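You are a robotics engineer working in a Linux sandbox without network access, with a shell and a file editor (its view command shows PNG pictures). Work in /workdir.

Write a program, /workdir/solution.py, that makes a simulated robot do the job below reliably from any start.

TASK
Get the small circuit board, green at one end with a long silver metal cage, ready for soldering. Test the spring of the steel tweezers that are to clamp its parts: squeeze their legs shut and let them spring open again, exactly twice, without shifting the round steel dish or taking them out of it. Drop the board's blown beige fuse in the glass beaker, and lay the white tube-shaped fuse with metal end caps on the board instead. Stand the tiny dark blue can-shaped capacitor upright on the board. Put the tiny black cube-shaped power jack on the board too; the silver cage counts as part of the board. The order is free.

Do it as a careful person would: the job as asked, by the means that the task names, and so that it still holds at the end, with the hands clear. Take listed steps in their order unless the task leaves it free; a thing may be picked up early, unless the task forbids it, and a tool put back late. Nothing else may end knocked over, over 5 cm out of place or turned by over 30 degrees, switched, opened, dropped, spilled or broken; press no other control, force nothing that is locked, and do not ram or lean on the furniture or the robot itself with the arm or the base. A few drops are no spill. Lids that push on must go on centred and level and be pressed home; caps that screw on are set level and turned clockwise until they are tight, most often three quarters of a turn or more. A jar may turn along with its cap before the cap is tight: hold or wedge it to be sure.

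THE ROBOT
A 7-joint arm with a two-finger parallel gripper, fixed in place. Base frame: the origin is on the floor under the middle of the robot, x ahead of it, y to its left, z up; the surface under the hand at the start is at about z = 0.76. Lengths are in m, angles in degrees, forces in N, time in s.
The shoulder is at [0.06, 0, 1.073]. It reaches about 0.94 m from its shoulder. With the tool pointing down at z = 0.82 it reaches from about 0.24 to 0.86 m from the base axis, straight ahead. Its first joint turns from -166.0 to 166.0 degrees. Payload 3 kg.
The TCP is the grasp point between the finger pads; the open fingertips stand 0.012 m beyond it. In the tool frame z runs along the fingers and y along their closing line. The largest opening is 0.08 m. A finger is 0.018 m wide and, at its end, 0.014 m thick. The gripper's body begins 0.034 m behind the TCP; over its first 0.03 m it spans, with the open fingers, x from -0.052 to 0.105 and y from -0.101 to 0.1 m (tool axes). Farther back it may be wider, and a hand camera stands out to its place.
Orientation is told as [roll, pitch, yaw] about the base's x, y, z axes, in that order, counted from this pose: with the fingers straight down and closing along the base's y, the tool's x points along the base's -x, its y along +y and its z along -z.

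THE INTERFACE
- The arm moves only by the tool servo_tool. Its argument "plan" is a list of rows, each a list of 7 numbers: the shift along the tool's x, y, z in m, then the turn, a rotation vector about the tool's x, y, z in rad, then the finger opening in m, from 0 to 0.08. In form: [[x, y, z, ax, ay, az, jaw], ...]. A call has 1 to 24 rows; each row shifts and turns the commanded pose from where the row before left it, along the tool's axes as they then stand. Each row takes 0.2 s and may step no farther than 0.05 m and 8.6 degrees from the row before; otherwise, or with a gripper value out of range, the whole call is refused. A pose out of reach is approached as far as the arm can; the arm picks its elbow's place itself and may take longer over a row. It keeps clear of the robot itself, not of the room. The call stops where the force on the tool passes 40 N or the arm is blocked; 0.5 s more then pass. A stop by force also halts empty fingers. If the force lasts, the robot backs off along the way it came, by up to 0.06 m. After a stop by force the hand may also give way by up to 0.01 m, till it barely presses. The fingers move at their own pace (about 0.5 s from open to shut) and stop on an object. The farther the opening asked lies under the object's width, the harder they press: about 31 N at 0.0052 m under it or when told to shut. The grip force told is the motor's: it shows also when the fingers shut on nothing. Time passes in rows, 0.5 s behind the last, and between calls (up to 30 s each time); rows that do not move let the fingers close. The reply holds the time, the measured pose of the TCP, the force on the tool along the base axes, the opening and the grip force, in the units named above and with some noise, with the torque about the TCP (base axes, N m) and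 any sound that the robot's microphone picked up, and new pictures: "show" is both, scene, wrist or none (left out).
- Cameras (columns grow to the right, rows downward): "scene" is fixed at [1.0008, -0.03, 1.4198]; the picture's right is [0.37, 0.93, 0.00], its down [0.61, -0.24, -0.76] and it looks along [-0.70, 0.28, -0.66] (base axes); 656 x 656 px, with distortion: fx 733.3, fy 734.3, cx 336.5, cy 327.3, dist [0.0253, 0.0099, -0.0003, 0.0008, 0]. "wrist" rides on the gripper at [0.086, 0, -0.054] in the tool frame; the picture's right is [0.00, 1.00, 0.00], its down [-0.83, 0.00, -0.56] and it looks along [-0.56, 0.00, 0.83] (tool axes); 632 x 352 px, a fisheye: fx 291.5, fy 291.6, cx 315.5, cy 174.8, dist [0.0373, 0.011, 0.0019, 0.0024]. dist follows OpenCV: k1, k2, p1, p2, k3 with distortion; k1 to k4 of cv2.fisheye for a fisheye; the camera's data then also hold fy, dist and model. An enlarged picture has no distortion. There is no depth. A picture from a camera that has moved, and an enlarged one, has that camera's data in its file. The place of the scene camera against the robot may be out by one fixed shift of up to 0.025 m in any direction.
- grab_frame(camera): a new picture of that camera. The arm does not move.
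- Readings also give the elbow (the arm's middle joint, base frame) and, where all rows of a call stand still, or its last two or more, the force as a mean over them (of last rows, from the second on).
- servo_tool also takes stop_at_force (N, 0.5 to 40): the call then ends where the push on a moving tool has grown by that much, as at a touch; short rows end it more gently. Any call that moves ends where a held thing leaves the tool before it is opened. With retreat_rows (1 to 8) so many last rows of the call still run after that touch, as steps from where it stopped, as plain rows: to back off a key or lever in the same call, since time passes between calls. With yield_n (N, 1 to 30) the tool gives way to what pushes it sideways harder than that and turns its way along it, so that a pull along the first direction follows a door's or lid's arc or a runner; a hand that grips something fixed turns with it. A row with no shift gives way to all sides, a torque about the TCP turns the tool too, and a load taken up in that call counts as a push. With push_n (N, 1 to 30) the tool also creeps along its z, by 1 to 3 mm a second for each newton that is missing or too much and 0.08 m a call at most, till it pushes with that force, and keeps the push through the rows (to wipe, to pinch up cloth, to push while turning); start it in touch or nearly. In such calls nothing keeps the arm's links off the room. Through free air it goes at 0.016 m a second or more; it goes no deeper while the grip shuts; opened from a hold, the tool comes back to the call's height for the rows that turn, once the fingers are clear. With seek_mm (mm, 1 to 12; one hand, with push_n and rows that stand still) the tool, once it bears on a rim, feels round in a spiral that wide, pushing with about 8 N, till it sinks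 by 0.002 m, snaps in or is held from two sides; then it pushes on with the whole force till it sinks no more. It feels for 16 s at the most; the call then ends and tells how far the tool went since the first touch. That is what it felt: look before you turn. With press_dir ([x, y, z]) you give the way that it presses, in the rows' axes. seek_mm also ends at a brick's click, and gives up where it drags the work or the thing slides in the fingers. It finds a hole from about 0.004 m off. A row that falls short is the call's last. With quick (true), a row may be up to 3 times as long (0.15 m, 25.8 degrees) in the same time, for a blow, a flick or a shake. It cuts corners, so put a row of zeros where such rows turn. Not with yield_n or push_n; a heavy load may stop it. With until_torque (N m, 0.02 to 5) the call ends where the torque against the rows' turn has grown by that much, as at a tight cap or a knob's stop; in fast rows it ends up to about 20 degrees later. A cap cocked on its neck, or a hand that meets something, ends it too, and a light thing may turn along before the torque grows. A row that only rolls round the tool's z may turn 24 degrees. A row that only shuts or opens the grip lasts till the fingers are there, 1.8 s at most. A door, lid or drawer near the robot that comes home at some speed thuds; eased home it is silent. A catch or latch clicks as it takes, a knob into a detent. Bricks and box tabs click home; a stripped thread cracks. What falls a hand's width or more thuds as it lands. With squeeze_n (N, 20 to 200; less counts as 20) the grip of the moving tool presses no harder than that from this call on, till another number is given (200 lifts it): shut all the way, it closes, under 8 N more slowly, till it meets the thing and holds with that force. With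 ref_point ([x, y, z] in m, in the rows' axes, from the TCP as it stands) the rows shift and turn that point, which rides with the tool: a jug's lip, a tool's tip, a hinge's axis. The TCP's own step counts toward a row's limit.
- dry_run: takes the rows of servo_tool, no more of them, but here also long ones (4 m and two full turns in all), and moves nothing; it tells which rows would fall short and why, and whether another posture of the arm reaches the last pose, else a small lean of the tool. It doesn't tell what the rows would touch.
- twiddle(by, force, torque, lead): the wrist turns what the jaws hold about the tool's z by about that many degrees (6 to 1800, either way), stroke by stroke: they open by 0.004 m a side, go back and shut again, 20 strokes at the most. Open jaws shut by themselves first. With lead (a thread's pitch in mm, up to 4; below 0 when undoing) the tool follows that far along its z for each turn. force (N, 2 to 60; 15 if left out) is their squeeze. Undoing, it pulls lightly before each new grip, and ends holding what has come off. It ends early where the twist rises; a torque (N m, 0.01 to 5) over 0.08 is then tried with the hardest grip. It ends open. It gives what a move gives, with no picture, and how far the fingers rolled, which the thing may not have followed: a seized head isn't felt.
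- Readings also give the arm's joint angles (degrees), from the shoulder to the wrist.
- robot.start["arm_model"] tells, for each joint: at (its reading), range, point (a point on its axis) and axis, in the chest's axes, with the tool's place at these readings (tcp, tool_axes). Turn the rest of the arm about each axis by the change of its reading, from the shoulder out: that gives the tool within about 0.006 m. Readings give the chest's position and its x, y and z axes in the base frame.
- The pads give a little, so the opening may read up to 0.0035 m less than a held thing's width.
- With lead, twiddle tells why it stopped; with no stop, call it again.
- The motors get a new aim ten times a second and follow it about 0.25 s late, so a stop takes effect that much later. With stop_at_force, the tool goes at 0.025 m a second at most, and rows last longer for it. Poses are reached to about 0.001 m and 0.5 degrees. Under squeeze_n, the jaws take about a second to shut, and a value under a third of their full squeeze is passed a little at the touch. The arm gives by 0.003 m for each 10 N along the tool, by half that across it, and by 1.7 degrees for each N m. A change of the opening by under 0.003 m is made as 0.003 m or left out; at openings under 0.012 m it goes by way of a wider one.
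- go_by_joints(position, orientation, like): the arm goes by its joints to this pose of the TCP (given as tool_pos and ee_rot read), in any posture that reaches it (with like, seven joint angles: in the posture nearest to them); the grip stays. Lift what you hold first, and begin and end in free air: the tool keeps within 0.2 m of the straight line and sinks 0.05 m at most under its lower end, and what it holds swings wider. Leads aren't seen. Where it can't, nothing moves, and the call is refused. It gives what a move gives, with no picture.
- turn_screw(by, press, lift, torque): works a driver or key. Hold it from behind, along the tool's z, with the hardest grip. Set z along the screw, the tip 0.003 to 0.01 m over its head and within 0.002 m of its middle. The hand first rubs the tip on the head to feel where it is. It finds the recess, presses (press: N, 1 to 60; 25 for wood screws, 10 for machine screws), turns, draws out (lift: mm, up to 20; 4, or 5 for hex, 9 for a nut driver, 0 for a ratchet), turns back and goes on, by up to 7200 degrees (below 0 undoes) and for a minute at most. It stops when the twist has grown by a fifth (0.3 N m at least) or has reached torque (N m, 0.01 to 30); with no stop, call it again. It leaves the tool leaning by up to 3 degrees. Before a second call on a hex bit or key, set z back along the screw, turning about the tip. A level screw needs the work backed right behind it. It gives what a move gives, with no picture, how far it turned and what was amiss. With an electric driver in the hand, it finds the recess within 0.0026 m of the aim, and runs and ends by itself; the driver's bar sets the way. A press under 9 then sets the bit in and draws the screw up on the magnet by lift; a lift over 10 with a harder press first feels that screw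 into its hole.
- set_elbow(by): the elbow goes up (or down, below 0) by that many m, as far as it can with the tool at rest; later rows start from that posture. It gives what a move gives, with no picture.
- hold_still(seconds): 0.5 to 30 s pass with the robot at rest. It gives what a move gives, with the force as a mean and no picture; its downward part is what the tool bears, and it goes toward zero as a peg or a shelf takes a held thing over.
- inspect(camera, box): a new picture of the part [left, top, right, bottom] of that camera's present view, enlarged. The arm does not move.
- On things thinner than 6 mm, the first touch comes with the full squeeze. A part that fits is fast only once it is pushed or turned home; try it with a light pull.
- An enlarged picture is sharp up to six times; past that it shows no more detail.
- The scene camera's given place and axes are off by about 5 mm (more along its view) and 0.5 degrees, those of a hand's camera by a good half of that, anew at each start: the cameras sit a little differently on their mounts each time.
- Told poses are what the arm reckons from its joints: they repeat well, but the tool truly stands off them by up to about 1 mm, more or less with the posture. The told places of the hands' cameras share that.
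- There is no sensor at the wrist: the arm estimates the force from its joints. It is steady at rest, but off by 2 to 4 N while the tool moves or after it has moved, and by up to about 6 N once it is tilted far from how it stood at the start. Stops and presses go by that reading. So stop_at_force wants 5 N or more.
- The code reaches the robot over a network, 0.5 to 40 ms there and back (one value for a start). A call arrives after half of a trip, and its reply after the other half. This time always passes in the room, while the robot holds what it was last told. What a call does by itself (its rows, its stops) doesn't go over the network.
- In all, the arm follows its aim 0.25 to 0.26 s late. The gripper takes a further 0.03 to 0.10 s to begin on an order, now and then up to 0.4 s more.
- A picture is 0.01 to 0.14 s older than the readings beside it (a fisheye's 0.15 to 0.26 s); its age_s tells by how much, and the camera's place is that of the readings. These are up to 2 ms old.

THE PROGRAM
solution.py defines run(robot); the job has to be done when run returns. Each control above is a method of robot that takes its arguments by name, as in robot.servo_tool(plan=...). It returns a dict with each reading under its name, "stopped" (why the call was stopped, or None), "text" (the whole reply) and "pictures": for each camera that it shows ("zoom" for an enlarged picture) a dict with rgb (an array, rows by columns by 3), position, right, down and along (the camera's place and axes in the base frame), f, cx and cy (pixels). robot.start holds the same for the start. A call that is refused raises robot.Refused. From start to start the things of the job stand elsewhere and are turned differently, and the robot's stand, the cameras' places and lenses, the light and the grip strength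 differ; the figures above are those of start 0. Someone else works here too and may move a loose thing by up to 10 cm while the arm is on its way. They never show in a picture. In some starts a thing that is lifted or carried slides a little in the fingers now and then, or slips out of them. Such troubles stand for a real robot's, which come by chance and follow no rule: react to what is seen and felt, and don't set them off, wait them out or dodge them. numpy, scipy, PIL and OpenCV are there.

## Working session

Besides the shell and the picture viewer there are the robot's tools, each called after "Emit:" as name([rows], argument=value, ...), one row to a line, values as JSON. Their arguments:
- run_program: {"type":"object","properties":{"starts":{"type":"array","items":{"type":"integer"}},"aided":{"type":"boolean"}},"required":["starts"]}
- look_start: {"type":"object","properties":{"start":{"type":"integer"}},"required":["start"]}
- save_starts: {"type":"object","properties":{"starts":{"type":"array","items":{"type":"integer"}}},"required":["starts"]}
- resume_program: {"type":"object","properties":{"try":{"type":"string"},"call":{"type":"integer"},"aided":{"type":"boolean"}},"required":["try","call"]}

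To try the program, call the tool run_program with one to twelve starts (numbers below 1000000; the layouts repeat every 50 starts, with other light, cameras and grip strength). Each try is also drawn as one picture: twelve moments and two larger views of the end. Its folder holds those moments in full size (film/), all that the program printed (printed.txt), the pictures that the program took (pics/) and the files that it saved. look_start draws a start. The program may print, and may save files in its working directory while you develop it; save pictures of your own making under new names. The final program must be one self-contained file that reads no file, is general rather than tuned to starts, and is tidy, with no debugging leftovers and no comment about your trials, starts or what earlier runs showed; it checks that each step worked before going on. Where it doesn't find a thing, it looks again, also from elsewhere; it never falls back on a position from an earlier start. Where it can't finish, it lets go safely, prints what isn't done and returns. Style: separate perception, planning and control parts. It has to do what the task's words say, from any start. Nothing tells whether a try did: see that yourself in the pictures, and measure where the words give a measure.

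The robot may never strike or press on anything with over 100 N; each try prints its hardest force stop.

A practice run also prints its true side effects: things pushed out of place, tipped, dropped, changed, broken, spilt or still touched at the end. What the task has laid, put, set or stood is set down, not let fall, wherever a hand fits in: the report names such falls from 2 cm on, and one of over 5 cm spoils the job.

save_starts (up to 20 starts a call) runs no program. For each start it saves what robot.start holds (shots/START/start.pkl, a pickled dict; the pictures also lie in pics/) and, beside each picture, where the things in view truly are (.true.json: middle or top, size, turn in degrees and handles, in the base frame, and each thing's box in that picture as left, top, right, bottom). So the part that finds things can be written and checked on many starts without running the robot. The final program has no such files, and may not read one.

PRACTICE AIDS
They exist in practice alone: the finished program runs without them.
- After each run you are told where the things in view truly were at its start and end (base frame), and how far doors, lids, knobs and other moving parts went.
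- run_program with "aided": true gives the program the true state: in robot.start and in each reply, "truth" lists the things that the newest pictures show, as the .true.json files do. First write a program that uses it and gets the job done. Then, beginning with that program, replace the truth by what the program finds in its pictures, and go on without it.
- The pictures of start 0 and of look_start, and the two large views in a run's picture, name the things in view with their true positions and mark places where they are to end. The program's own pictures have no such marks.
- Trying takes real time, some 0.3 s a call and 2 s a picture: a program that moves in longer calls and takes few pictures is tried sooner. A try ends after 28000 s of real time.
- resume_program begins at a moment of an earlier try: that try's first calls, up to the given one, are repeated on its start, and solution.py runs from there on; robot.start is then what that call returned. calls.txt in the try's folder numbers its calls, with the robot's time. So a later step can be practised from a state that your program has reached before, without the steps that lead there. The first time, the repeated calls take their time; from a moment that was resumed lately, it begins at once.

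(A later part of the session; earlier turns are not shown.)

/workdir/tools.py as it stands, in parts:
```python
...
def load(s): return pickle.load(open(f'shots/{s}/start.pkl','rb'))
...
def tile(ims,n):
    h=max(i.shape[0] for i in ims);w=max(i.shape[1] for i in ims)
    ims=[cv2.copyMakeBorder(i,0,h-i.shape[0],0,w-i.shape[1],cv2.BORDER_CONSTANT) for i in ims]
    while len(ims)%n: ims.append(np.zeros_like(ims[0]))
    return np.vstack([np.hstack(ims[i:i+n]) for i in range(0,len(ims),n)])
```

Emit:
run_program(starts=[2,4,10,15,5,3], aided=true)

```text
start 2: the program ran to its end; ended at 98 s after 93 calls; force stops 0; side effects: none; picture: runs/007_start2/film.png
truly, at the start (base frame, m): tweezers leg middle [0.544, -0.224, 0.778], turned to -0.0 degrees (shut 0.0, open 5.0); beige ceramic fuse middle [0.57, 0.103, 0.769], turned -90.0 degrees; small glass beaker middle [0.375, 0.088, 0.788], turned 83.0 degrees; blue capacitor middle [0.747, -0.134, 0.77], turned 47.0 degrees; card slot board middle [0.57, 0.083, 0.763], turned -90.0 degrees; white ceramic fuse middle [0.816, 0.136, 0.763], turned 105.0 degrees; spare power jack middle [0.448, -0.156, 0.765], turned -46.0 degrees; steel parts dish middle [0.55, -0.237, 0.781], turned -90.0 degrees; steel tweezers middle [0.55, -0.226, 0.778], turned -92.0 degrees
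truly, at the end (base frame, m): tweezers leg middle [0.544, -0.224, 0.778], turned to -0.0 degrees (shut 0.0, open 5.0); beige ceramic fuse middle [0.57, 0.103, 0.769], turned -90.0 degrees; blue capacitor middle [0.747, -0.134, 0.77], turned 47.0 degrees; card slot board middle [0.57, 0.083, 0.763], turned -90.0 degrees; white ceramic fuse middle [0.816, 0.136, 0.763], turned 105.0 degrees; spare power jack middle [0.448, -0.156, 0.765], turned -46.0 degrees; steel tweezers middle [0.55, -0.226, 0.778], turned -92.0 degrees; steel parts dish middle [0.55, -0.237, 0.781], turned -90.0 degrees; power resistor middle [0.69, -0.167, 0.765], turned -80.0 degrees; supply current limit knob middle [0.823, -0.261, 0.826], turned to 0.0 degrees (shut 0.0, open 270.0); supply volts knob middle [0.823, -0.205, 0.826], turned to 0.0 degrees (shut 0.0, open 270.0); supply power switch middle [0.819, -0.192, 0.784], turned to -0.0 degrees (shut 0.0, open 40.0); grey penlight cell middle [0.69, 0.073, 0.767], turned 4.0 degrees; soldering iron cord middle [0.797, 0.0, 0.766]; bench power supply middle [0.929, -0.23, 0.835], turned -90.0 degrees; alcohol bottle cap middle [0.91, -0.43, 0.873], turned -90.0 degrees
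truly, parts that move: tweezers leg turns from 0 (shut) to 5 (open) degrees: -0 at the start, -0 to -0 on the way, -0 at the end; multimeter dial turns from 0 (shut) to 144 (open) degrees: 0 at the start, 0 to 0 on the way, 0 at the end; solder station heat knob turns from 0 (shut) to 180 (open) degrees: 0 at the start, 0 to 0 on the way, 0 at the end; supply volts knob turns from 0 (shut) to 270 (open) degrees: 0 at the start, 0 to 0 on the way, 0 at the end; supply current limit knob turns from 0 (shut) to 270 (open) degrees: 0 at the start, 0 to 0 on the way, 0 at the end; supply power switch turns from 0 (shut) to 40 (open) degrees: -0 at the start, -0 to -0 on the way, -0 at the end

start 4: the program ran to its end; ended at 104 s after 97 calls; force stops 0; side effects: none; picture: runs/007_start4/film.png
truly, at the start (base frame, m): tweezers leg middle [0.69, 0.08, 0.778], turned to -0.0 degrees (shut 0.0, open 5.0); beige ceramic fuse middle [0.477, 0.33, 0.769], turned -45.0 degrees; small glass beaker middle [0.326, 0.46, 0.788], turned -152.0 degrees; blue capacitor middle [0.627, 0.35, 0.77], turned 123.0 degrees; card slot board middle [0.491, 0.315, 0.763], turned -45.0 degrees; white ceramic fuse middle [0.663, 0.414, 0.763], turned -27.0 degrees; spare power jack middle [0.451, 0.209, 0.765], turned -19.0 degrees; coin cell middle [0.462, 0.457, 0.762], turned -45.0 degrees; blue penlight cell middle [0.533, 0.443, 0.767], turned 35.0 degrees; spare processor chip middle [0.477, 0.506, 0.762], turned -39.0 degrees; grey penlight cell middle [0.583, 0.393, 0.767], turned 49.0 degrees; soldering iron cord middle [0.528, 0.599, 0.766]; supply volts knob middle [0.691, 0.472, 0.826], turned to 0.0 degrees (shut 0.0, open 270.0); supply power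 switch middle [0.679, 0.478, 0.784], turned to -0.0 degrees (shut 0.0, open 40.0); supply current limit knob middle [0.731, 0.433, 0.826], turned to 0.0 degrees (shut 0.0, open 270.0); soldering iron middle [0.636, 0.693, 0.793], turned -135.0 degrees
truly, at the end (base frame, m): tweezers leg middle [0.69, 0.08, 0.778], turned to -0.0 degrees (shut 0.0, open 5.0); small glass beaker middle [0.326, 0.46, 0.788], turned -152.0 degrees; blue capacitor middle [0.627, 0.35, 0.77], turned 123.0 degrees; spare power jack middle [0.451, 0.209, 0.765], turned -19.0 degrees; steel tweezers middle [0.695, 0.083, 0.778], turned -47.0 degrees; steel parts dish middle [0.703, 0.075, 0.781], turned -45.0 degrees; power resistor middle [0.752, 0.223, 0.765], turned -35.0 degrees; spare E key cap middle [0.988, 0.336, 0.871], turned -35.0 degrees; alcohol bottle middle [0.912, 0.375, 0.819], turned -45.0 degrees; small cream resistor middle [1.066, 0.237, 0.873], turned -33.0 degrees; supply volts knob middle [0.691, 0.472, 0.826], turned to 0.0 degrees (shut 0.0, open 270.0); middle left parts cabinet drawer middle [1.036, 0.343, 0.896], slid to 0.0 (shut 0.0, open 0.125)
truly, parts that move: tweezers leg turns from 0 (shut) to 5 (open) degrees: -0 at the start, -0 to -0 on the way, -0 at the end; supply volts knob turns from 0 (shut) to 270 (open) degrees: 0 at the start, 0 to 0 on the way, 0 at the end; supply power switch turns from 0 (shut) to 40 (open) degrees: -0 at the start, -0 to -0 on the way, -0 at the end; supply current limit knob turns from 0 (shut) to 270 (open) degrees: 0 at the start, 0 to 0 on the way, 0 at the end; solder station heat knob turns from 0 (shut) to 180 (open) degrees: 0 at the start, 0 to 0 on the way, 0 at the end; middle left parts cabinet drawer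 slides from 0 (shut) to 125 (open) mm: 0 at the start, 0 to 0 on the way, 0 at the end

start 10: the program ran to its end; ended at 94 s after 89 calls; force stops 0; side effects: none; picture: runs/007_start10/film.png
truly, at the start (base frame, m): tweezers leg middle [0.544, -0.372, 0.778], turned to -0.0 degrees (shut 0.0, open 5.0); beige ceramic fuse middle [0.57, -0.045, 0.769], turned -90.0 degrees; small glass beaker middle [0.602, 0.153, 0.788], turned -105.0 degrees; blue capacitor middle [0.787, -0.387, 0.77], turned 122.0 degrees; card slot board middle [0.57, -0.065, 0.763], turned -90.0 degrees; white ceramic fuse middle [0.781, -0.323, 0.763], turned 116.0 degrees; spare power jack middle [0.599, -0.245, 0.765], turned -148.0 degrees; steel tweezers middle [0.55, -0.374, 0.778], turned -92.0 degrees; steel parts dish middle [0.55, -0.385, 0.781], turned -90.0 degrees
truly, at the end (base frame, m): tweezers leg middle [0.544, -0.372, 0.778], turned to -0.0 degrees (shut 0.0, open 5.0); beige ceramic fuse middle [0.57, -0.045, 0.769], turned -90.0 degrees; small glass beaker middle [0.602, 0.153, 0.788], turned -105.0 degrees; blue capacitor middle [0.787, -0.387, 0.77], turned 122.0 degrees; card slot board middle [0.57, -0.065, 0.763], turned -90.0 degrees; white ceramic fuse middle [0.781, -0.323, 0.763], turned 116.0 degrees; spare power jack middle [0.599, -0.245, 0.765], turned -148.0 degrees; steel tweezers middle [0.55, -0.374, 0.778], turned -92.0 degrees; steel parts dish middle [0.55, -0.385, 0.781], turned -90.0 degrees; power resistor middle [0.69, -0.315, 0.765], turned -80.0 degrees; supply current limit knob middle [0.823, -0.261, 0.826], turned to 0.0 degrees (shut 0.0, open 270.0); supply volts knob middle [0.823, -0.205,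 0.826], turned to 0.0 degrees (shut 0.0, open 270.0); alcohol bottle cap middle [0.91, -0.43, 0.873], turned -90.0 degrees; supply power switch middle [0.818, -0.192, 0.784], turned to -0.0 degrees (shut 0.0, open 40.0); grey penlight cell middle [0.69, -0.075, 0.767], turned 4.0 degrees; alcohol bottle middle [0.91, -0.43, 0.819], turned -90.0 degrees
truly, parts that move: tweezers leg turns from 0 (shut) to 5 (open) degrees: -0 at the start, -0 to -0 on the way, -0 at the end; solder station heat knob turns from 0 (shut) to 180 (open) degrees: 0 at the start, 0 to 0 on the way, 0 at the end; supply volts knob turns from 0 (shut) to 270 (open) degrees: 0 at the start, 0 to 0 on the way, 0 at the end; supply current limit knob turns from 0 (shut) to 270 (open) degrees: 0 at the start, 0 to 0 on the way, 0 at the end; supply power switch turns from 0 (shut) to 40 (open) degrees: -0 at the start, -0 to -0 on the way, -0 at the end; top left parts cabinet drawer slides from 0 (shut) to 125 (open) mm: 0 at the start, 0 to 0 on the way, 0 at the end

start 15: the program ran to its end; ended at 98 s after 93 calls; force stops 0; side effects: none; picture: runs/007_start15/film.png
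truly, at the start (base frame, m): tweezers leg middle [0.75, 0.091, 0.778], turned to -0.0 degrees (shut 0.0, open 5.0); beige ceramic fuse middle [0.537, 0.34, 0.769], turned -45.0 degrees; small glass beaker middle [0.33, 0.277, 0.788], turned -14.0 degrees; blue capacitor middle [0.643, 0.326, 0.77], turned 121.0 degrees; card slot board middle [0.551, 0.326, 0.763], turned -45.0 degrees; white ceramic fuse middle [0.828, 0.357, 0.763], turned -153.0 degrees; spare power jack middle [0.6, 0.174, 0.765], turned 81.0 degrees; coin cell middle [0.523, 0.467, 0.762], turned -45.0 degrees; blue penlight cell middle [0.593, 0.453, 0.767], turned 35.0 degrees; grey penlight cell middle [0.643, 0.404, 0.767], turned 49.0 degrees; spare processor chip middle [0.537, 0.517, 0.762], turned -39.0 degrees
truly, at the end (base frame, m): tweezers leg middle [0.75, 0.091, 0.778], turned to -0.0 degrees (shut 0.0, open 5.0); beige ceramic fuse middle [0.537, 0.34, 0.769], turned -45.0 degrees; small glass beaker middle [0.33, 0.277, 0.788], turned -14.0 degrees; blue capacitor middle [0.643, 0.326, 0.77], turned 121.0 degrees; card slot board middle [0.551, 0.326, 0.763], turned -45.0 degrees; white ceramic fuse middle [0.828, 0.357, 0.763], turned -153.0 degrees; spare power jack middle [0.6, 0.174, 0.765], turned 81.0 degrees; steel tweezers middle [0.755, 0.093, 0.778], turned -47.0 degrees; steel parts dish middle [0.763, 0.086, 0.781], turned -45.0 degrees; power resistor middle [0.812, 0.234, 0.765], turned -35.0 degrees; supply current limit knob middle [0.837, 0.397, 0.826], turned to 0.0 degrees (shut 0.0, open 270.0); alcohol bottle cap middle [1.018, 0.339, 0.873], turned -45.0 degrees; spare data socket middle [1.112, 0.266, 0.971], turned -65.0 degrees; grey penlight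 cell middle [0.643, 0.404, 0.767], turned 49.0 degrees; alcohol bottle middle [1.018, 0.339, 0.819], turned -45.0 degrees; supply power switch middle [0.785, 0.443, 0.784], turned to -0.0 degrees (shut 0.0, open 40.0)
truly, parts that move: tweezers leg turns from 0 (shut) to 5 (open) degrees: -0 at the start, -0 to -0 on the way, -0 at the end; solder station heat knob turns from 0 (shut) to 180 (open) degrees: 0 at the start, 0 to 0 on the way, 0 at the end; supply volts knob turns from 0 (shut) to 270 (open) degrees: 0 at the start, 0 to 0 on the way, 0 at the end; supply current limit knob turns from 0 (shut) to 270 (open) degrees: 0 at the start, 0 to 0 on the way, 0 at the end; supply power switch turns from 0 (shut) to 40 (open) degrees: -0 at the start, -0 to -0 on the way, -0 at the end

start 5: the program ran to its end; ended at 98 s after 97 calls; force stops 0; side effects: none; picture: runs/007_start5/film.png
truly, at the start (base frame, m): tweezers leg middle [0.648, 0.122, 0.778], turned to -0.0 degrees (shut 0.0, open 5.0); beige ceramic fuse middle [0.435, 0.371, 0.769], turned -45.0 degrees; small glass beaker middle [0.457, 0.207, 0.788], turned 128.0 degrees; blue capacitor middle [0.572, 0.304, 0.77], turned -98.0 degrees; card slot board middle [0.449, 0.357, 0.763], turned -45.0 degrees; white ceramic fuse middle [0.552, 0.34, 0.763], turned 25.0 degrees; spare power jack middle [0.434, 0.262, 0.765], turned -105.0 degrees; coin cell middle [0.421, 0.499, 0.762], turned -45.0 degrees; spare processor chip middle [0.435, 0.548, 0.762], turned -39.0 degrees; blue penlight cell middle [0.491, 0.485, 0.767], turned 35.0 degrees; grey penlight cell middle [0.541, 0.435, 0.767], turned 49.0 degrees; black test probe middle [0.238, 0.746, 0.765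], turned -136.0 degrees
truly, at the end (base frame, m): tweezers leg middle [0.648, 0.122, 0.778], turned to -0.0 degrees (shut 0.0, open 5.0); small glass beaker middle [0.457, 0.207, 0.788], turned 128.0 degrees; blue capacitor middle [0.572, 0.304, 0.77], turned -98.0 degrees; card slot board middle [0.449, 0.357, 0.763], turned -45.0 degrees; white ceramic fuse middle [0.552, 0.34, 0.763], turned 25.0 degrees; spare power jack middle [0.434, 0.262, 0.765], turned -105.0 degrees; steel tweezers middle [0.653, 0.125, 0.778], turned -47.0 degrees; steel parts dish middle [0.661, 0.117, 0.781], turned -45.0 degrees; power resistor middle [0.711, 0.265, 0.765], turned -35.0 degrees; supply current limit knob middle [0.731, 0.433, 0.826], turned to 0.0 degrees (shut 0.0, open 270.0); alcohol bottle cap middle [0.912, 0.375, 0.873], turned -45.0 degrees; alcohol bottle middle [0.912, 0.375, 0.819], turned -45.0 degrees; spare E key cap middle [0.988, 0.337, 0.871], turned -35.0 degrees; spare rubber foot middle [0.974, 0.329, 0.774], turned -33.0 degrees; small cream resistor middle [1.066, 0.238, 0.873], turned -33.0 degrees; top left parts cabinet drawer middle [1.036, 0.343, 0.993], slid to 0.0 (shut 0.0, open 0.125)
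truly, parts that move: tweezers leg turns from 0 (shut) to 5 (open) degrees: -0 at the start, -0 to -0 on the way, -0 at the end; solder station heat knob turns from 0 (shut) to 180 (open) degrees: 0 at the start, 0 to 0 on the way, 0 at the end; supply volts knob turns from 0 (shut) to 270 (open) degrees: 0 at the start, 0 to 0 on the way, 0 at the end; supply current limit knob turns from 0 (shut) to 270 (open) degrees: 0 at the start, 0 to 0 on the way, 0 at the end; supply power switch turns from 0 (shut) to 40 (open) degrees: -0 at the start, -0 to -0 on the way, -0 at the end; top left parts cabinet drawer slides from 0 (shut) to 125 (open) mm: 0 at the start, 0 to 0 on the way, 0 at the end; middle left parts cabinet drawer slides from 0 (shut) to 125 (open) mm: 0 at the start, 0 to 0 on the way, 0 at the end

start 3: the program ran to its end; ended at 106 s after 97 calls; force stops 0; side effects: none; picture: runs/007_start3/film.png
truly, at the start (base frame, m): tweezers leg middle [0.581, 0.189, 0.778], turned to -0.0 degrees (shut 0.0, open 5.0); beige ceramic fuse middle [0.368, 0.438, 0.769], turned -45.0 degrees; small glass beaker middle [0.204, 0.343, 0.788], turned -82.0 degrees; blue capacitor middle [0.614, 0.295, 0.77], turned 66.0 degrees; card slot board middle [0.382, 0.424, 0.763], turned -45.0 degrees; white ceramic fuse middle [0.462, 0.586, 0.763], turned 159.0 degrees; spare power jack middle [0.326, 0.23, 0.765], turned 93.0 degrees; steel tweezers middle [0.586, 0.192, 0.778], turned -47.0 degrees; steel parts dish middle [0.594, 0.184, 0.781], turned -45.0 degrees; power resistor middle [0.643, 0.332, 0.765], turned -35.0 degrees
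truly, at the end (base frame, m): tweezers leg middle [0.581, 0.189, 0.778], turned to -0.0 degrees (shut 0.0, open 5.0); beige ceramic fuse middle [0.368, 0.438, 0.769], turned -45.0 degrees; small glass beaker middle [0.204, 0.343, 0.788], turned -82.0 degrees; blue capacitor middle [0.614, 0.295, 0.77], turned 66.0 degrees; card slot board middle [0.382, 0.424, 0.763], turned -45.0 degrees; white ceramic fuse middle [0.462, 0.586, 0.763], turned 159.0 degrees; spare power jack middle [0.326, 0.23, 0.765], turned 93.0 degrees; steel tweezers middle [0.586, 0.192, 0.778], turned -47.0 degrees; steel parts dish middle [0.594, 0.184, 0.781], turned -45.0 degrees; power resistor middle [0.643, 0.332, 0.765], turned -35.0 degrees; supply current limit knob middle [0.802, 0.362, 0.826], turned to 0.0 degrees (shut 0.0, open 270.0); supply volts knob middle [0.762, 0.401, 0.826], turned to 0.0 degrees (shut 0.0, open 270.0); supply power switch middle [0.75, 0.408, 0.784], turned to -0.0 degrees (shut 0.0, open 40.0); grey penlight cell middle [0.474, 0.502, 0.767], turned 49.0 degrees; soldering iron cord middle [0.599, 0.528, 0.766]; bench power supply middle [0.855, 0.459, 0.835], turned -45.0 degrees
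truly, parts that move: tweezers leg turns from 0 (shut) to 5 (open) degrees: -0 at the start, -0 to -0 on the way, -0 at the end; multimeter dial turns from 0 (shut) to 144 (open) degrees: 0 at the start, 0 to 0 on the way, 0 at the end; solder station heat knob turns from 0 (shut) to 180 (open) degrees: 0 at the start, 0 to 0 on the way, 0 at the end; supply volts knob turns from 0 (shut) to 270 (open) degrees: 0 at the start, 0 to 0 on the way, 0 at the end; supply current limit knob turns from 0 (shut) to 270 (open) degrees: 0 at the start, 0 to 0 on the way, 0 at the end; supply power switch turns from 0 (shut) to 40 (open) degrees: -0 at the start, -0 to -0 on the way, -0 at the end
```

```bash
cd /workdir && ls && ls runs && cat src/p0_head.py && cat src/p3_control.py
```

```text
__pycache__
collect.py
devlib.py
pics
runs
shortlog.sh
shots
solution.py
src
start0
tools.py
v
002_start0
003_start0
004_start0
005_start0
005_start1
005_start3
005_start5
005_start7
005_start9
006_start100
006_start101
006_start13
006_start17
006_start50
006_start51
006_start57
006_start59
007_start10
007_start15
007_start2
007_start3
007_start4
007_start5
"""Get the card slot board ready for soldering.

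Parts of this file: geometry, perception, planning, control, and the job itself.
Lengths are in m, angles in degrees, forces in N.
"""
from dataclasses import dataclass, field, replace

import cv2
import numpy as np
from scipy import ndimage
from scipy.optimize import least_squares, minimize
from scipy.spatial import cKDTree
from scipy.spatial.transform import Rotation

BENCH_Z = 0.76
SHOULDER = np.array([0.06, 0.0, 1.073])
CAMERA_AT = np.array([0.086, 0.0, -0.054])
MAX_OPENING = 0.08


# ----------------------------------------------------------------------------------------------
# Geometry
# ----------------------------------------------------------------------------------------------

def wrap(angle, period=360.0):
    return (angle + period / 2) % period - period / 2


def heading(angle):
    """The level unit vector that points along this angle."""
    return np.array([np.cos(np.radians(angle)), np.sin(np.radians(angle)), 0.0])


def azimuth(vector):
    return float(np.degrees(np.arctan2(vector[1], vector[0])))


def turn_z(angle):
    return np.column_stack([heading(angle), heading(angle + 90), [0.0, 0.0, 1.0]])


def up(height):
    return np.array([0.0, 0.0, height])


def at_height(point, z):
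    return np.array([point[0], point[1], z])


def gap_xy(a, b):
    return np.linalg.norm(np.asarray(a)[..., :2] - np.asarray(b)[..., :2], axis=-1)


@dataclass(frozen=True)
class Pose:
    """A pose of the TCP whose closing line is level.

    The camera looks along yaw; a positive lean points the fingers that way too.
    """
    pos: np.ndarray
    yaw: float
    lean: float = 0.0

    @property
    def axes(self):
        tilt = Rotation.from_euler("y", -self.lean, degrees=True).as_matrix()
        return turn_z(self.yaw) @ tilt @ np.diag([-1.0, 1.0, -1.0])

    def shifted(self, by):
        return replace(self, pos=self.pos + by)

    def raised_to(self, z):
        return replace(self, pos=at_height(self.pos, z))

    def steps_to(self, goal, step, turn=7.0):
        """The poses on the straight way to goal, without this one."""
        swing = np.hypot(goal.yaw - self.yaw, goal.lean - self.lean)
        count = int(np.ceil(max(np.linalg.norm(goal.pos - self.pos) / step, swing / turn, 1e-6)))
        return [Pose(self.pos + t * (goal.pos - self.pos), self.yaw + t * (goal.yaw - self.yaw),
                     self.lean + t * (goal.lean - self.lean))
                for t in np.arange(1, count + 1) / count]


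class View:
    """A picture of the hand's camera, with the lens and the place it was taken from."""

    def __init__(self, picture, mount=np.zeros(6)):
        self.picture = picture
        self.rgb = np.ascontiguousarray(picture["rgb"], dtype=np.uint8)
        told = np.array([picture["right"], picture["down"], picture["along"]], float)
        self.axes = Rotation.from_rotvec(mount[3:]).as_matrix().T @ told
        self.pos = np.asarray(picture["position"], float) + mount[:3] @ told
        self.focal = np.array([picture["f"], picture.get("fy", picture["f"])], float)
        self.centre = np.array([picture["cx"], picture["cy"]], float)
        self.fisheye = picture["dist"][:4] if picture.get("model") == "fisheye" else None
        self.size = np.array(self.rgb.shape[1::-1])

    def project(self, points):
        return self.project_local((np.asarray(points) - self.pos) @ self.axes.T)

    def project_local(self, local):
        flat = local[..., :2] / np.maximum(local[..., 2:], 1e-3)
        if self.fisheye is not None:
            radius = np.maximum(np.linalg.norm(flat, axis=-1, keepdims=True), 1e-9)
            flat = flat * self._bend(np.arctan(radius)) / radius
        return flat * self.focal + self.centre

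    def _bend(self, angle):
        return angle * np.polyval([*self.fisheye[::-1], 1.0], angle ** 2)

    def rays(self, pixels):
        flat = (np.asarray(pixels, float) - self.centre) / self.focal
        if self.fisheye is not None:
            radius = np.maximum(np.linalg.norm(flat, axis=-1, keepdims=True), 1e-9)
            angles = np.linspace(0.0, 1.45, 600)
            flat = flat * np.tan(np.interp(radius, self._bend(angles), angles)) / radius
        return np.concatenate([flat, np.ones_like(flat[..., :1])], axis=-1) @ self.axes

    def on_plane(self, pixels, z):
        rays = self.rays(pixels)
        return self.pos + rays * ((z - self.pos[2]) / np.minimum(rays[..., 2], -1e-3))[..., None]

    def contains(self, pixels, border=2):
        return np.all((pixels >= border) & (pixels <= self.size - 1 - border), axis=-1)

    def pixel_size(self, point):
        return float((np.asarray(point) - self.pos) @ self.axes[2] / self.focal[0])


# ----------------------------------------------------------------------------------------------
# Control
# ----------------------------------------------------------------------------------------------

class Arm:
    """Moves the hand, keeping track of the pose that the robot was last told."""

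    ROWS_PER_CALL = 24

    def __init__(self, robot):
        self.robot = robot
        self.reading = robot.start
        self.jaw = float(min(robot.start["opening"], MAX_OPENING))
        self.pose = Pose(np.zeros(3), 0.0)
        self._take_measured_pose()

    @property
    def pos(self):
        return np.array(self.reading["tool_pos"], float)

    @property
    def axes(self):
        turned = Rotation.from_euler("xyz", self.reading["ee_rot"], degrees=True).as_matrix()
        return turned @ np.diag([-1.0, 1.0, -1.0])

    @property
    def opening(self):
        return self.reading["opening"]

    def _take_measured_pose(self):
        axes = self.axes
        yaw = self.pose.yaw + wrap(azimuth(axes[:, 1]) - 90 - self.pose.yaw)
        lean = np.degrees(np.arctan2(axes[:, 2] @ heading(yaw), -axes[2, 2]))
        self.pose = Pose(self.pos, yaw, float(lean))
        self._told_axes = axes

    def _rows(self, poses):
        rows, pos, axes = [], self.pose.pos, self._told_axes
        for pose in poses:
            turn = Rotation.from_matrix(axes.T @ pose.axes).as_rotvec()
            rows.append([*map(float, axes.T @ (pose.pos - pos)), *map(float, turn), self.jaw])
            pos, axes = pose.pos, pose.axes
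        return rows

    def can_reach(self, *goals):
        poses, last = [], self.pose
        for goal in goals:
            poses += last.steps_to(goal, step=0.3, turn=60.0)
            last = goal
        try:
            return "fall short" not in self.robot.dry_run(plan=self._rows(poses))["text"]
        except self.robot.Refused:
            return False

    def move(self, *goals, step=0.04, settle=0, **options):
        """Goes through the goals in straight lines. Tells whether it got to the last."""
        poses, last = [], self.pose
        for goal in goals:
            poses += last.steps_to(goal, step)
            last = goal
        poses += [last] * settle
        for first in range(0, len(poses), self.ROWS_PER_CALL):
            part = poses[first:first + self.ROWS_PER_CALL]
            self.reading = self.robot.servo_tool(plan=self._rows(part), **options)
            self.pose, self._told_axes = part[-1], part[-1].axes
            if self.reading["stopped"] or np.linalg.norm(self.pos - self.pose.pos) > 0.005:
                self._take_measured_pose()
                return False
        return True

    def set_jaws(self, opening, **options):
        self.jaw = float(np.clip(opening, 0.0, MAX_OPENING))
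        self.reading = self.robot.servo_tool(plan=[[0.0] * 6 + [self.jaw]], **options)
        if self.reading["stopped"]:
            self._take_measured_pose()
        return self.opening


class Eye:
    """Takes pictures with the hand's camera."""

    def __init__(self, robot, arm):
        self.robot = robot
        self.arm = arm
        self.mount = np.zeros(6)
        self.lens = View(robot.start["pictures"]["wrist"])
        self.axes_in_tool = self.lens.axes @ arm.axes

    def frame(self):
        return View(self.robot.grab_frame(camera="wrist")["pictures"]["wrist"], self.mount)

    def enlarge(self, box):
        reply = self.robot.inspect(camera="wrist", box=[int(round(side)) for side in box])
        return View(reply["pictures"]["zoom"], self.mount)

    def close_up(self, point, radius):
        """An enlarged picture of all that lies within radius of the point."""
        in_tool = (point - self.arm.pos) @ self.arm.axes - CAMERA_AT
        middle = self.lens.project_local(self.axes_in_tool @ in_tool)
        half = self.lens.focal[0] * np.arctan(radius / np.linalg.norm(in_tool))
        half = np.clip(half, 40, self.lens.size[1] / 2)
        middle = np.clip(middle, half, self.lens.size - half)
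        return self.enlarge([*(middle - half), *(middle + half)])
```

```bash
cd /workdir && cat collect.py && cat tools.py && ls runs/007_start2 runs/007_start2/pics | head -80
```

```text
import sys,pickle
exec(open('/workdir/src/p0_head.py').read());exec(open('/workdir/src/p3_control.py').read())
def in_reach(pose,limit=0.70):
    z=pose.axes[:,2];d=pose.pos-0.207*z-SHOULDER;a=d@z;b=np.linalg.norm(d-a*z)
    return np.hypot(a,b-0.088)<limit
def cam_pose(cam,yaw): return Pose(cam-Pose(cam,yaw).axes@CAMERA_AT,yaw)
def look_pose(t,h,ang=20,turn=0,limit=.69):
    yaw=azimuth(t)+turn
    for a in range(ang,50,2):
        p=cam_pose(at_height(t,BENCH_Z+h)-heading(yaw)*h*np.tan(np.radians(a)),yaw)
        if in_reach(p,limit): break
    return p
def run(robot):
    arm=Arm(robot);eye=Eye(robot,arm);D=[];T={}
    for t in robot.start['truth']: T[t['name']]=t
    class R:
        def __getattr__(s,n):
            def f(**k):
                r=getattr(robot,n)(**k)
                for t in r.get('truth',[]): T[t['name']]=t
                return r
            return f
    eye.robot=R()
    def keep(tag,v):
        p=dict(v.picture);p['rgb']=cv2.imencode('.png',v.rgb)[1]
        D.append(dict(tag=tag,pic=p,pos=arm.pos,axes=arm.axes,opening=arm.opening,truth=dict(T)))
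    C=lambda n:np.array(T[n]['centre'])
    mid=azimuth(C('card slot board'))-15
    for r,azs in ((.28,(-32,0,32)),(.58,(36,12,-12,-36))):
        for a in azs:
            arm.move(cam_pose(heading(mid+a)*r+up(1.17),mid+a),settle=2);keep('survey',eye.enlarge([193,0,438,245]))
    b=at_height(C('card slot board'),.766)
    for turn,h,ang in ((0,.34,14),(-80,.24,34),(0,.24,16),(90,.30,26),(170,.24,14)):
        arm.move(look_pose(b,h,ang,turn),settle=2);keep('calib',eye.close_up(b,.07))
    for n in ('card slot board','white ceramic fuse','blue capacitor','spare power jack','small glass beaker','tweezers leg'):
        t=C(n);p=look_pose(t,.36,20,limit=.67);f,l=heading(p.yaw),heading(p.yaw+90)
        offs=[0*f,-.04*f+.02*l,.02*f+.04*l,.012*f-.045*l]
        if n in('small glass beaker','tweezers leg'): offs=offs[:2]
        for o in offs:
            arm.move(p.shifted(o),settle=2);keep('scan '+n,eye.close_up(t,.1))
            if n in ('white ceramic fuse','blue capacitor'): keep('frame '+n,eye.frame())
    yb=T['card slot board']['yaw']
    for n in ('white ceramic fuse','blue capacitor','spare power jack','beige ceramic fuse','tweezers leg'):
        t=C(n);yaw=yb+90
        if n=='tweezers leg': yaw=yb if abs(wrap(yb-azimuth(t)))<90 else yb+180;t=t+heading(yb)*.012
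        if t@heading(yb+90)>.77 or np.hypot(*t[:2])>.83: continue
        arm.move(arm.pose.raised_to(.98),Pose(at_height(t,.98),yaw));arm.set_jaws(.03)
        if n=='tweezers leg':
            arm.move(Pose(at_height(t,.93)+heading(yaw)*.01,yaw),settle=2);keep('along '+n,eye.close_up(t,.07))
        arm.move(Pose(at_height(t,.83),yaw),settle=2);keep('hover '+n,eye.close_up(t,.05 if n=='tweezers leg' else .035))
    arm.move(arm.pose.raised_to(.98),settle=2);keep('fingers',eye.enlarge([250,220,380,340]))
    pickle.dump(D,open('data.pkl','wb'))
import json,pickle,numpy as np,cv2
def load(s): return pickle.load(open(f'shots/{s}/start.pkl','rb'))
def truth(s,c='scene'): return {t['name']:t for t in json.load(open(f'shots/{s}/pics/000_{c}.true.json'))['things']}
def tile(ims,n):
    h=max(i.shape[0] for i in ims);w=max(i.shape[1] for i in ims)
    ims=[cv2.copyMakeBorder(i,0,h-i.shape[0],0,w-i.shape[1],cv2.BORDER_CONSTANT) for i in ims]
    while len(ims)%n: ims.append(np.zeros_like(ims[0]))
    return np.vstack([np.hstack(ims[i:i+n]) for i in range(0,len(ims),n)])
runs/007_start2:
calls.txt
data.pkl
film
film.png
pics
printed.txt
solution.py

runs/007_start2/pics:
000_scene.json
000_scene.png
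000_wrist.json
000_wrist.png
002_zoom.json
002_zoom.png
004_zoom.json
004_zoom.png
007_zoom.json
007_zoom.png
009_zoom.json
009_zoom.png
011_zoom.json
011_zoom.png
014_zoom.json
014_zoom.png
016_zoom.json
016_zoom.png
019_zoom.json
019_zoom.png
021_zoom.json
021_zoom.png
024_zoom.json
024_zoom.png
026_zoom.json
026_zoom.png
029_zoom.json
029_zoom.png
033_zoom.json
033_zoom.png
035_zoom.json
035_zoom.png
037_zoom.json
037_zoom.png
040_zoom.json
040_zoom.png
042_zoom.json
042_zoom.png
043_wrist.json
043_wrist.png
045_zoom.json
045_zoom.png
046_wrist.json
046_wrist.png
049_zoom.json
049_zoom.png
050_wrist.json
050_wrist.png
052_zoom.json
052_zoom.png
053_wrist.json
053_wrist.png
055_zoom.json
055_zoom.png
056_wrist.json
056_wrist.png
059_zoom.json
059_zoom.png
060_wrist.json
060_wrist.png
062_zoom.json
062_zoom.png
063_wrist.json
063_wrist.png
065_zoom.json
065_zoom.png
066_wrist.json
066_wrist.png
069_zoom.json
069_zoom.png
```

```bash
cd /workdir && cat > ds.py <<'E'
import pickle,cv2,numpy as np
exec(open('/workdir/src/p0_head.py').read())
from tools import tile
def data(s,run='007'):
    D=pickle.load(open(f'/workdir/runs/{run}_start{s}/data.pkl','rb'))
    for d in D:
        d['pic']['rgb']=cv2.imdecode(d['pic']['rgb'],1)
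    return D
def show(name,im): cv2.imwrite(f'/workdir/v/{name}.png',im[...,::-1] if im.ndim==3 else im)
E
python -c "
from ds import *
D=data(2)
print([d['tag'] for d in D])
show('a',tile([cv2.resize(d['pic']['rgb'],(474,474),interpolation=cv2.INTER_AREA) for d in D if d['tag']=='survey'],4))
show('b',tile([cv2.resize(d['pic']['rgb'],(474,474),interpolation=cv2.INTER_AREA) for d in D if d['tag'].split()[0] in('calib','along','hover','fingers')],4))
print(D[-1]['truth'])
"
```

```text
['survey', 'survey', 'survey', 'survey', 'survey', 'survey', 'survey', 'calib', 'calib', 'calib', 'calib', 'calib', 'scan card slot board', 'scan card slot board', 'scan card slot board', 'scan card slot board', 'scan white ceramic fuse', 'frame white ceramic fuse', 'scan white ceramic fuse', 'frame white ceramic fuse', 'scan white ceramic fuse', 'frame white ceramic fuse', 'scan white ceramic fuse', 'frame white ceramic fuse', 'scan blue capacitor', 'frame blue capacitor', 'scan blue capacitor', 'frame blue capacitor', 'scan blue capacitor', 'frame blue capacitor', 'scan blue capacitor', 'frame blue capacitor', 'scan spare power jack', 'scan spare power jack', 'scan spare power jack', 'scan spare power jack', 'scan small glass beaker', 'scan small glass beaker', 'scan tweezers leg', 'scan tweezers leg', 'hover blue capacitor', 'hover spare power jack', 'hover beige ceramic fuse', 'along tweezers leg', 'hover tweezers leg', 'fingers']
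{'tweezers leg': {'name': 'tweezers leg', 'centre': [0.544, -0.224, 0.778], 'moves': 'turns', 'axis': [0.0, 0.0, 1.0], 'pivot': [0.548, -0.175, 0.778], 'now': -0.0, 'shut_open': [0.0, 5.0]}, 'beige ceramic fuse': {'name': 'beige ceramic fuse', 'centre': [0.57, 0.103, 0.769], 'size': [0.032, 0.006, 0.006], 'yaw': -90.0, 'tilt': 0, 'foot_top_z': [0.766, 0.772]}, 'small glass beaker': {'name': 'small glass beaker', 'centre': [0.375, 0.088, 0.788], 'size': [0.052, 0.051, 0.055], 'yaw': 83.0, 'tilt': 0, 'foot_top_z': [0.76, 0.815]}, 'blue capacitor': {'name': 'blue capacitor', 'centre': [0.747, -0.134, 0.77], 'size': [0.01, 0.01, 0.021], 'yaw': 47.0, 'tilt': 0, 'foot_top_z': [0.76, 0.781]}, 'card slot board': {'name': 'card slot board', 'centre': [0.57, 0.083, 0.763], 'size': [0.126, 0.048, 0.006], 'yaw': -90.0, 'tilt': 0, 'foot_top_z': [0.76, 0.766]}, 'white ceramic fuse': {'name': 'white ceramic fuse', 'centre': [0.816, 0.136, 0.763], 'size': [0.032, 0.006, 0.006], 'yaw': 105.0, 'tilt': 0, 'foot_top_z': [0.76, 0.766]}, 'spare power jack': {'name': 'spare power jack', 'centre': [0.448, -0.156, 0.765], 'size': [0.011, 0.014, 0.011], 'yaw': -46.0, 'tilt': 0, 'foot_top_z': [0.76, 0.771]}, 'steel parts dish': {'name': 'steel parts dish', 'centre': [0.55, -0.237, 0.781], 'size': [0.15, 0.146, 0.042], 'yaw': -90.0, 'tilt': 0, 'foot_top_z': [0.76, 0.802]}, 'steel tweezers': {'name': 'steel tweezers', 'centre': [0.55, -0.226, 0.778], 'size': [0.118, 0.008, 0.006], 'yaw': -92.0, 'tilt': 0, 'foot_top_z': [0.775, 0.781]}, 'black test lead': {'name': 'black test lead', 'centre': [0.545, 0.409, 0.767], 'corners': [[0.641, 0.309, 0.765], [0.491, 0.494, 0.799], [0.468, 0.468, 0.778], [0.641, 0.309, 0.765]], 'top_z': 0.8}, 'red test lead plug': {'name': 'red test lead plug', 'centre': [0.491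, 0.475, 0.794], 'size': [0.006, 0.006, 0.009], 'yaw': -91.0, 'tilt': 0, 'foot_top_z': [0.789, 0.798]}, 'black test probe': {'name': 'black test probe', 'centre': [0.696, 0.309, 0.765], 'size': [0.11, 0.01, 0.01], 'yaw': 179.0, 'tilt': 0, 'foot_top_z': [0.76, 0.77]}, 'red test probe': {'name': 'red test probe', 'centre': [0.696, 0.344, 0.765], 'size': [0.11, 0.01, 0.01], 'yaw': 179.0, 'tilt': 0, 'foot_top_z': [0.76, 0.77]}, 'red test lead': {'name': 'red test lead', 'centre': [0.565, 0.472, 0.779], 'corners': [[0.641, 0.344, 0.765], [0.576, 0.539, 0.783], [0.514, 0.538, 0.787], [0.641, 0.344, 0.765]], 'top_z': 0.801}, 'multimeter dial': {'name': 'multimeter dial', 'centre': [0.536, 0.495, 0.79], 'handles': [[0.536, 0.495, 0.794]], 'moves': 'turns', 'axis': [0.0, 0.0, -1.0], 'pivot': [0.536, 0.495, 0.793], 'now': 0.0, 'shut_open': [0.0, 144.0]}, 'black test lead plug': {'name': 'black test lead plug', 'centre': [0.491, 0.494, 0.794], 'size': [0.006, 0.006, 0.009], 'yaw': -91.0, 'tilt': 0, 'foot_top_z': [0.789, 0.798]}, 'coin cell': {'name': 'coin cell', 'centre': [0.65, 0.203, 0.762], 'size': [0.02, 0.02, 0.003], 'yaw': -90.0, 'tilt': 0, 'foot_top_z': [0.76, 0.763]}, 'black multimeter': {'name': 'black multimeter', 'centre': [0.542, 0.495, 0.775], 'size': [0.078, 0.132, 0.03], 'yaw': -91.0, 'tilt': 0, 'foot_top_z': [0.76, 0.79]}, 'grey penlight cell': {'name': 'grey penlight cell', 'centre': [0.69, 0.073, 0.767], 'size': [0.05, 0.014, 0.014], 'yaw': 4.0, 'tilt': 0, 'foot_top_z': [0.76, 0.774]}, 'blue penlight cell': {'name': 'blue penlight cell', 'centre': [0.69, 0.143, 0.767], 'size': [0.05, 0.014, 0.014], 'yaw': -10.0, 'tilt': 0, 'foot_top_z': [0.76, 0.774]}, 'soldering iron cord': {'name': 'soldering iron cord', 'centre': [0.797, 0.0, 0.766], 'corners': [[0.887, 0.085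, 0.779], [0.783, 0.062, 0.762], [0.753, -0.074, 0.762], [0.793, -0.084, 0.762]], 'top_z': 0.793}, 'spare processor chip': {'name': 'spare processor chip', 'centre': [0.695, 0.228, 0.762], 'size': [0.035, 0.035, 0.004], 'yaw': -84.0, 'tilt': 0, 'foot_top_z': [0.76, 0.764]}, 'solder station heat knob': {'name': 'solder station heat knob', 'centre': [0.888, 0.134, 0.788], 'handles': [[0.887, 0.134, 0.788]], 'moves': 'turns', 'axis': [1.0, 0.0, 0.0], 'pivot': [0.888, 0.134, 0.788], 'now': 0.0, 'shut_open': [0.0, 180.0]}, 'soldering iron': {'name': 'soldering iron', 'centre': [0.94, -0.01, 0.793], 'size': [0.18, 0.018, 0.018], 'yaw': 180.0, 'tilt': 0, 'foot_top_z': [0.784, 0.802]}, 'power resistor': {'name': 'power resistor', 'centre': [0.69, -0.167, 0.765], 'size': [0.061, 0.01, 0.01], 'yaw': -80.0, 'tilt': 0, 'foot_top_z': [0.76, 0.77]}, 'supply volts knob': {'name': 'supply volts knob', 'centre': [0.823, -0.205, 0.826], 'handles': [[0.822, -0.205, 0.826]], 'moves': 'turns', 'axis': [1.0, 0.0, 0.0], 'pivot': [0.823, -0.205, 0.826], 'now': 0.0, 'shut_open': [0.0, 270.0]}, 'supply current limit knob': {'name': 'supply current limit knob', 'centre': [0.823, -0.261, 0.826], 'handles': [[0.822, -0.261, 0.826]], 'moves': 'turns', 'axis': [1.0, 0.0, 0.0], 'pivot': [0.823, -0.261, 0.826], 'now': 0.0, 'shut_open': [0.0, 270.0]}, 'supply power switch': {'name': 'supply power switch', 'centre': [0.819, -0.192, 0.784], 'moves': 'turns', 'axis': [0.0, 1.0, 0.0], 'pivot': [0.829, -0.192, 0.787], 'now': -0.0, 'shut_open': [0.0, 40.0]}, 'bench power supply': {'name': 'bench power supply', 'centre': [0.929, -0.23, 0.835], 'size': [0.125, 0.223, 0.15], 'yaw': -90.0, 'tilt': 0, 'foot_top_z': [0.76, 0.91]}, 'alcohol bottle cap': {'name': 'alcohol bottle cap', 'centre': [0.91, -0.43, 0.873], 'size':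 [0.026, 0.026, 0.016], 'yaw': -90.0, 'tilt': 0, 'foot_top_z': [0.865, 0.881]}, 'solder station': {'name': 'solder station', 'centre': [0.955, 0.12, 0.81], 'size': [0.11, 0.12, 0.1], 'yaw': -90.0, 'tilt': 0, 'foot_top_z': [0.76, 0.86]}, 'memory module': {'name': 'memory module', 'centre': [0.85, 0.215, 0.761], 'size': [0.03, 0.068, 0.002], 'yaw': -82.0, 'tilt': 0, 'foot_top_z': [0.76, 0.762]}, 'solder station plug': {'name': 'solder station plug', 'centre': [1.05, 0.28, 0.9], 'size': [0.036, 0.04, 0.043], 'yaw': -90.0, 'tilt': 90, 'foot_top_z': [0.88, 0.92]}, 'spare memory module': {'name': 'spare memory module', 'centre': [0.9, 0.26, 0.761], 'size': [0.03, 0.068, 0.002], 'yaw': -95.0, 'tilt': 0, 'foot_top_z': [0.76, 0.762]}, 'soldering iron stand': {'name': 'soldering iron stand', 'centre': [0.951, -0.01, 0.788], 'size': [0.056, 0.192, 0.056], 'yaw': -90.0, 'tilt': 0, 'foot_top_z': [0.76, 0.816]}}
```

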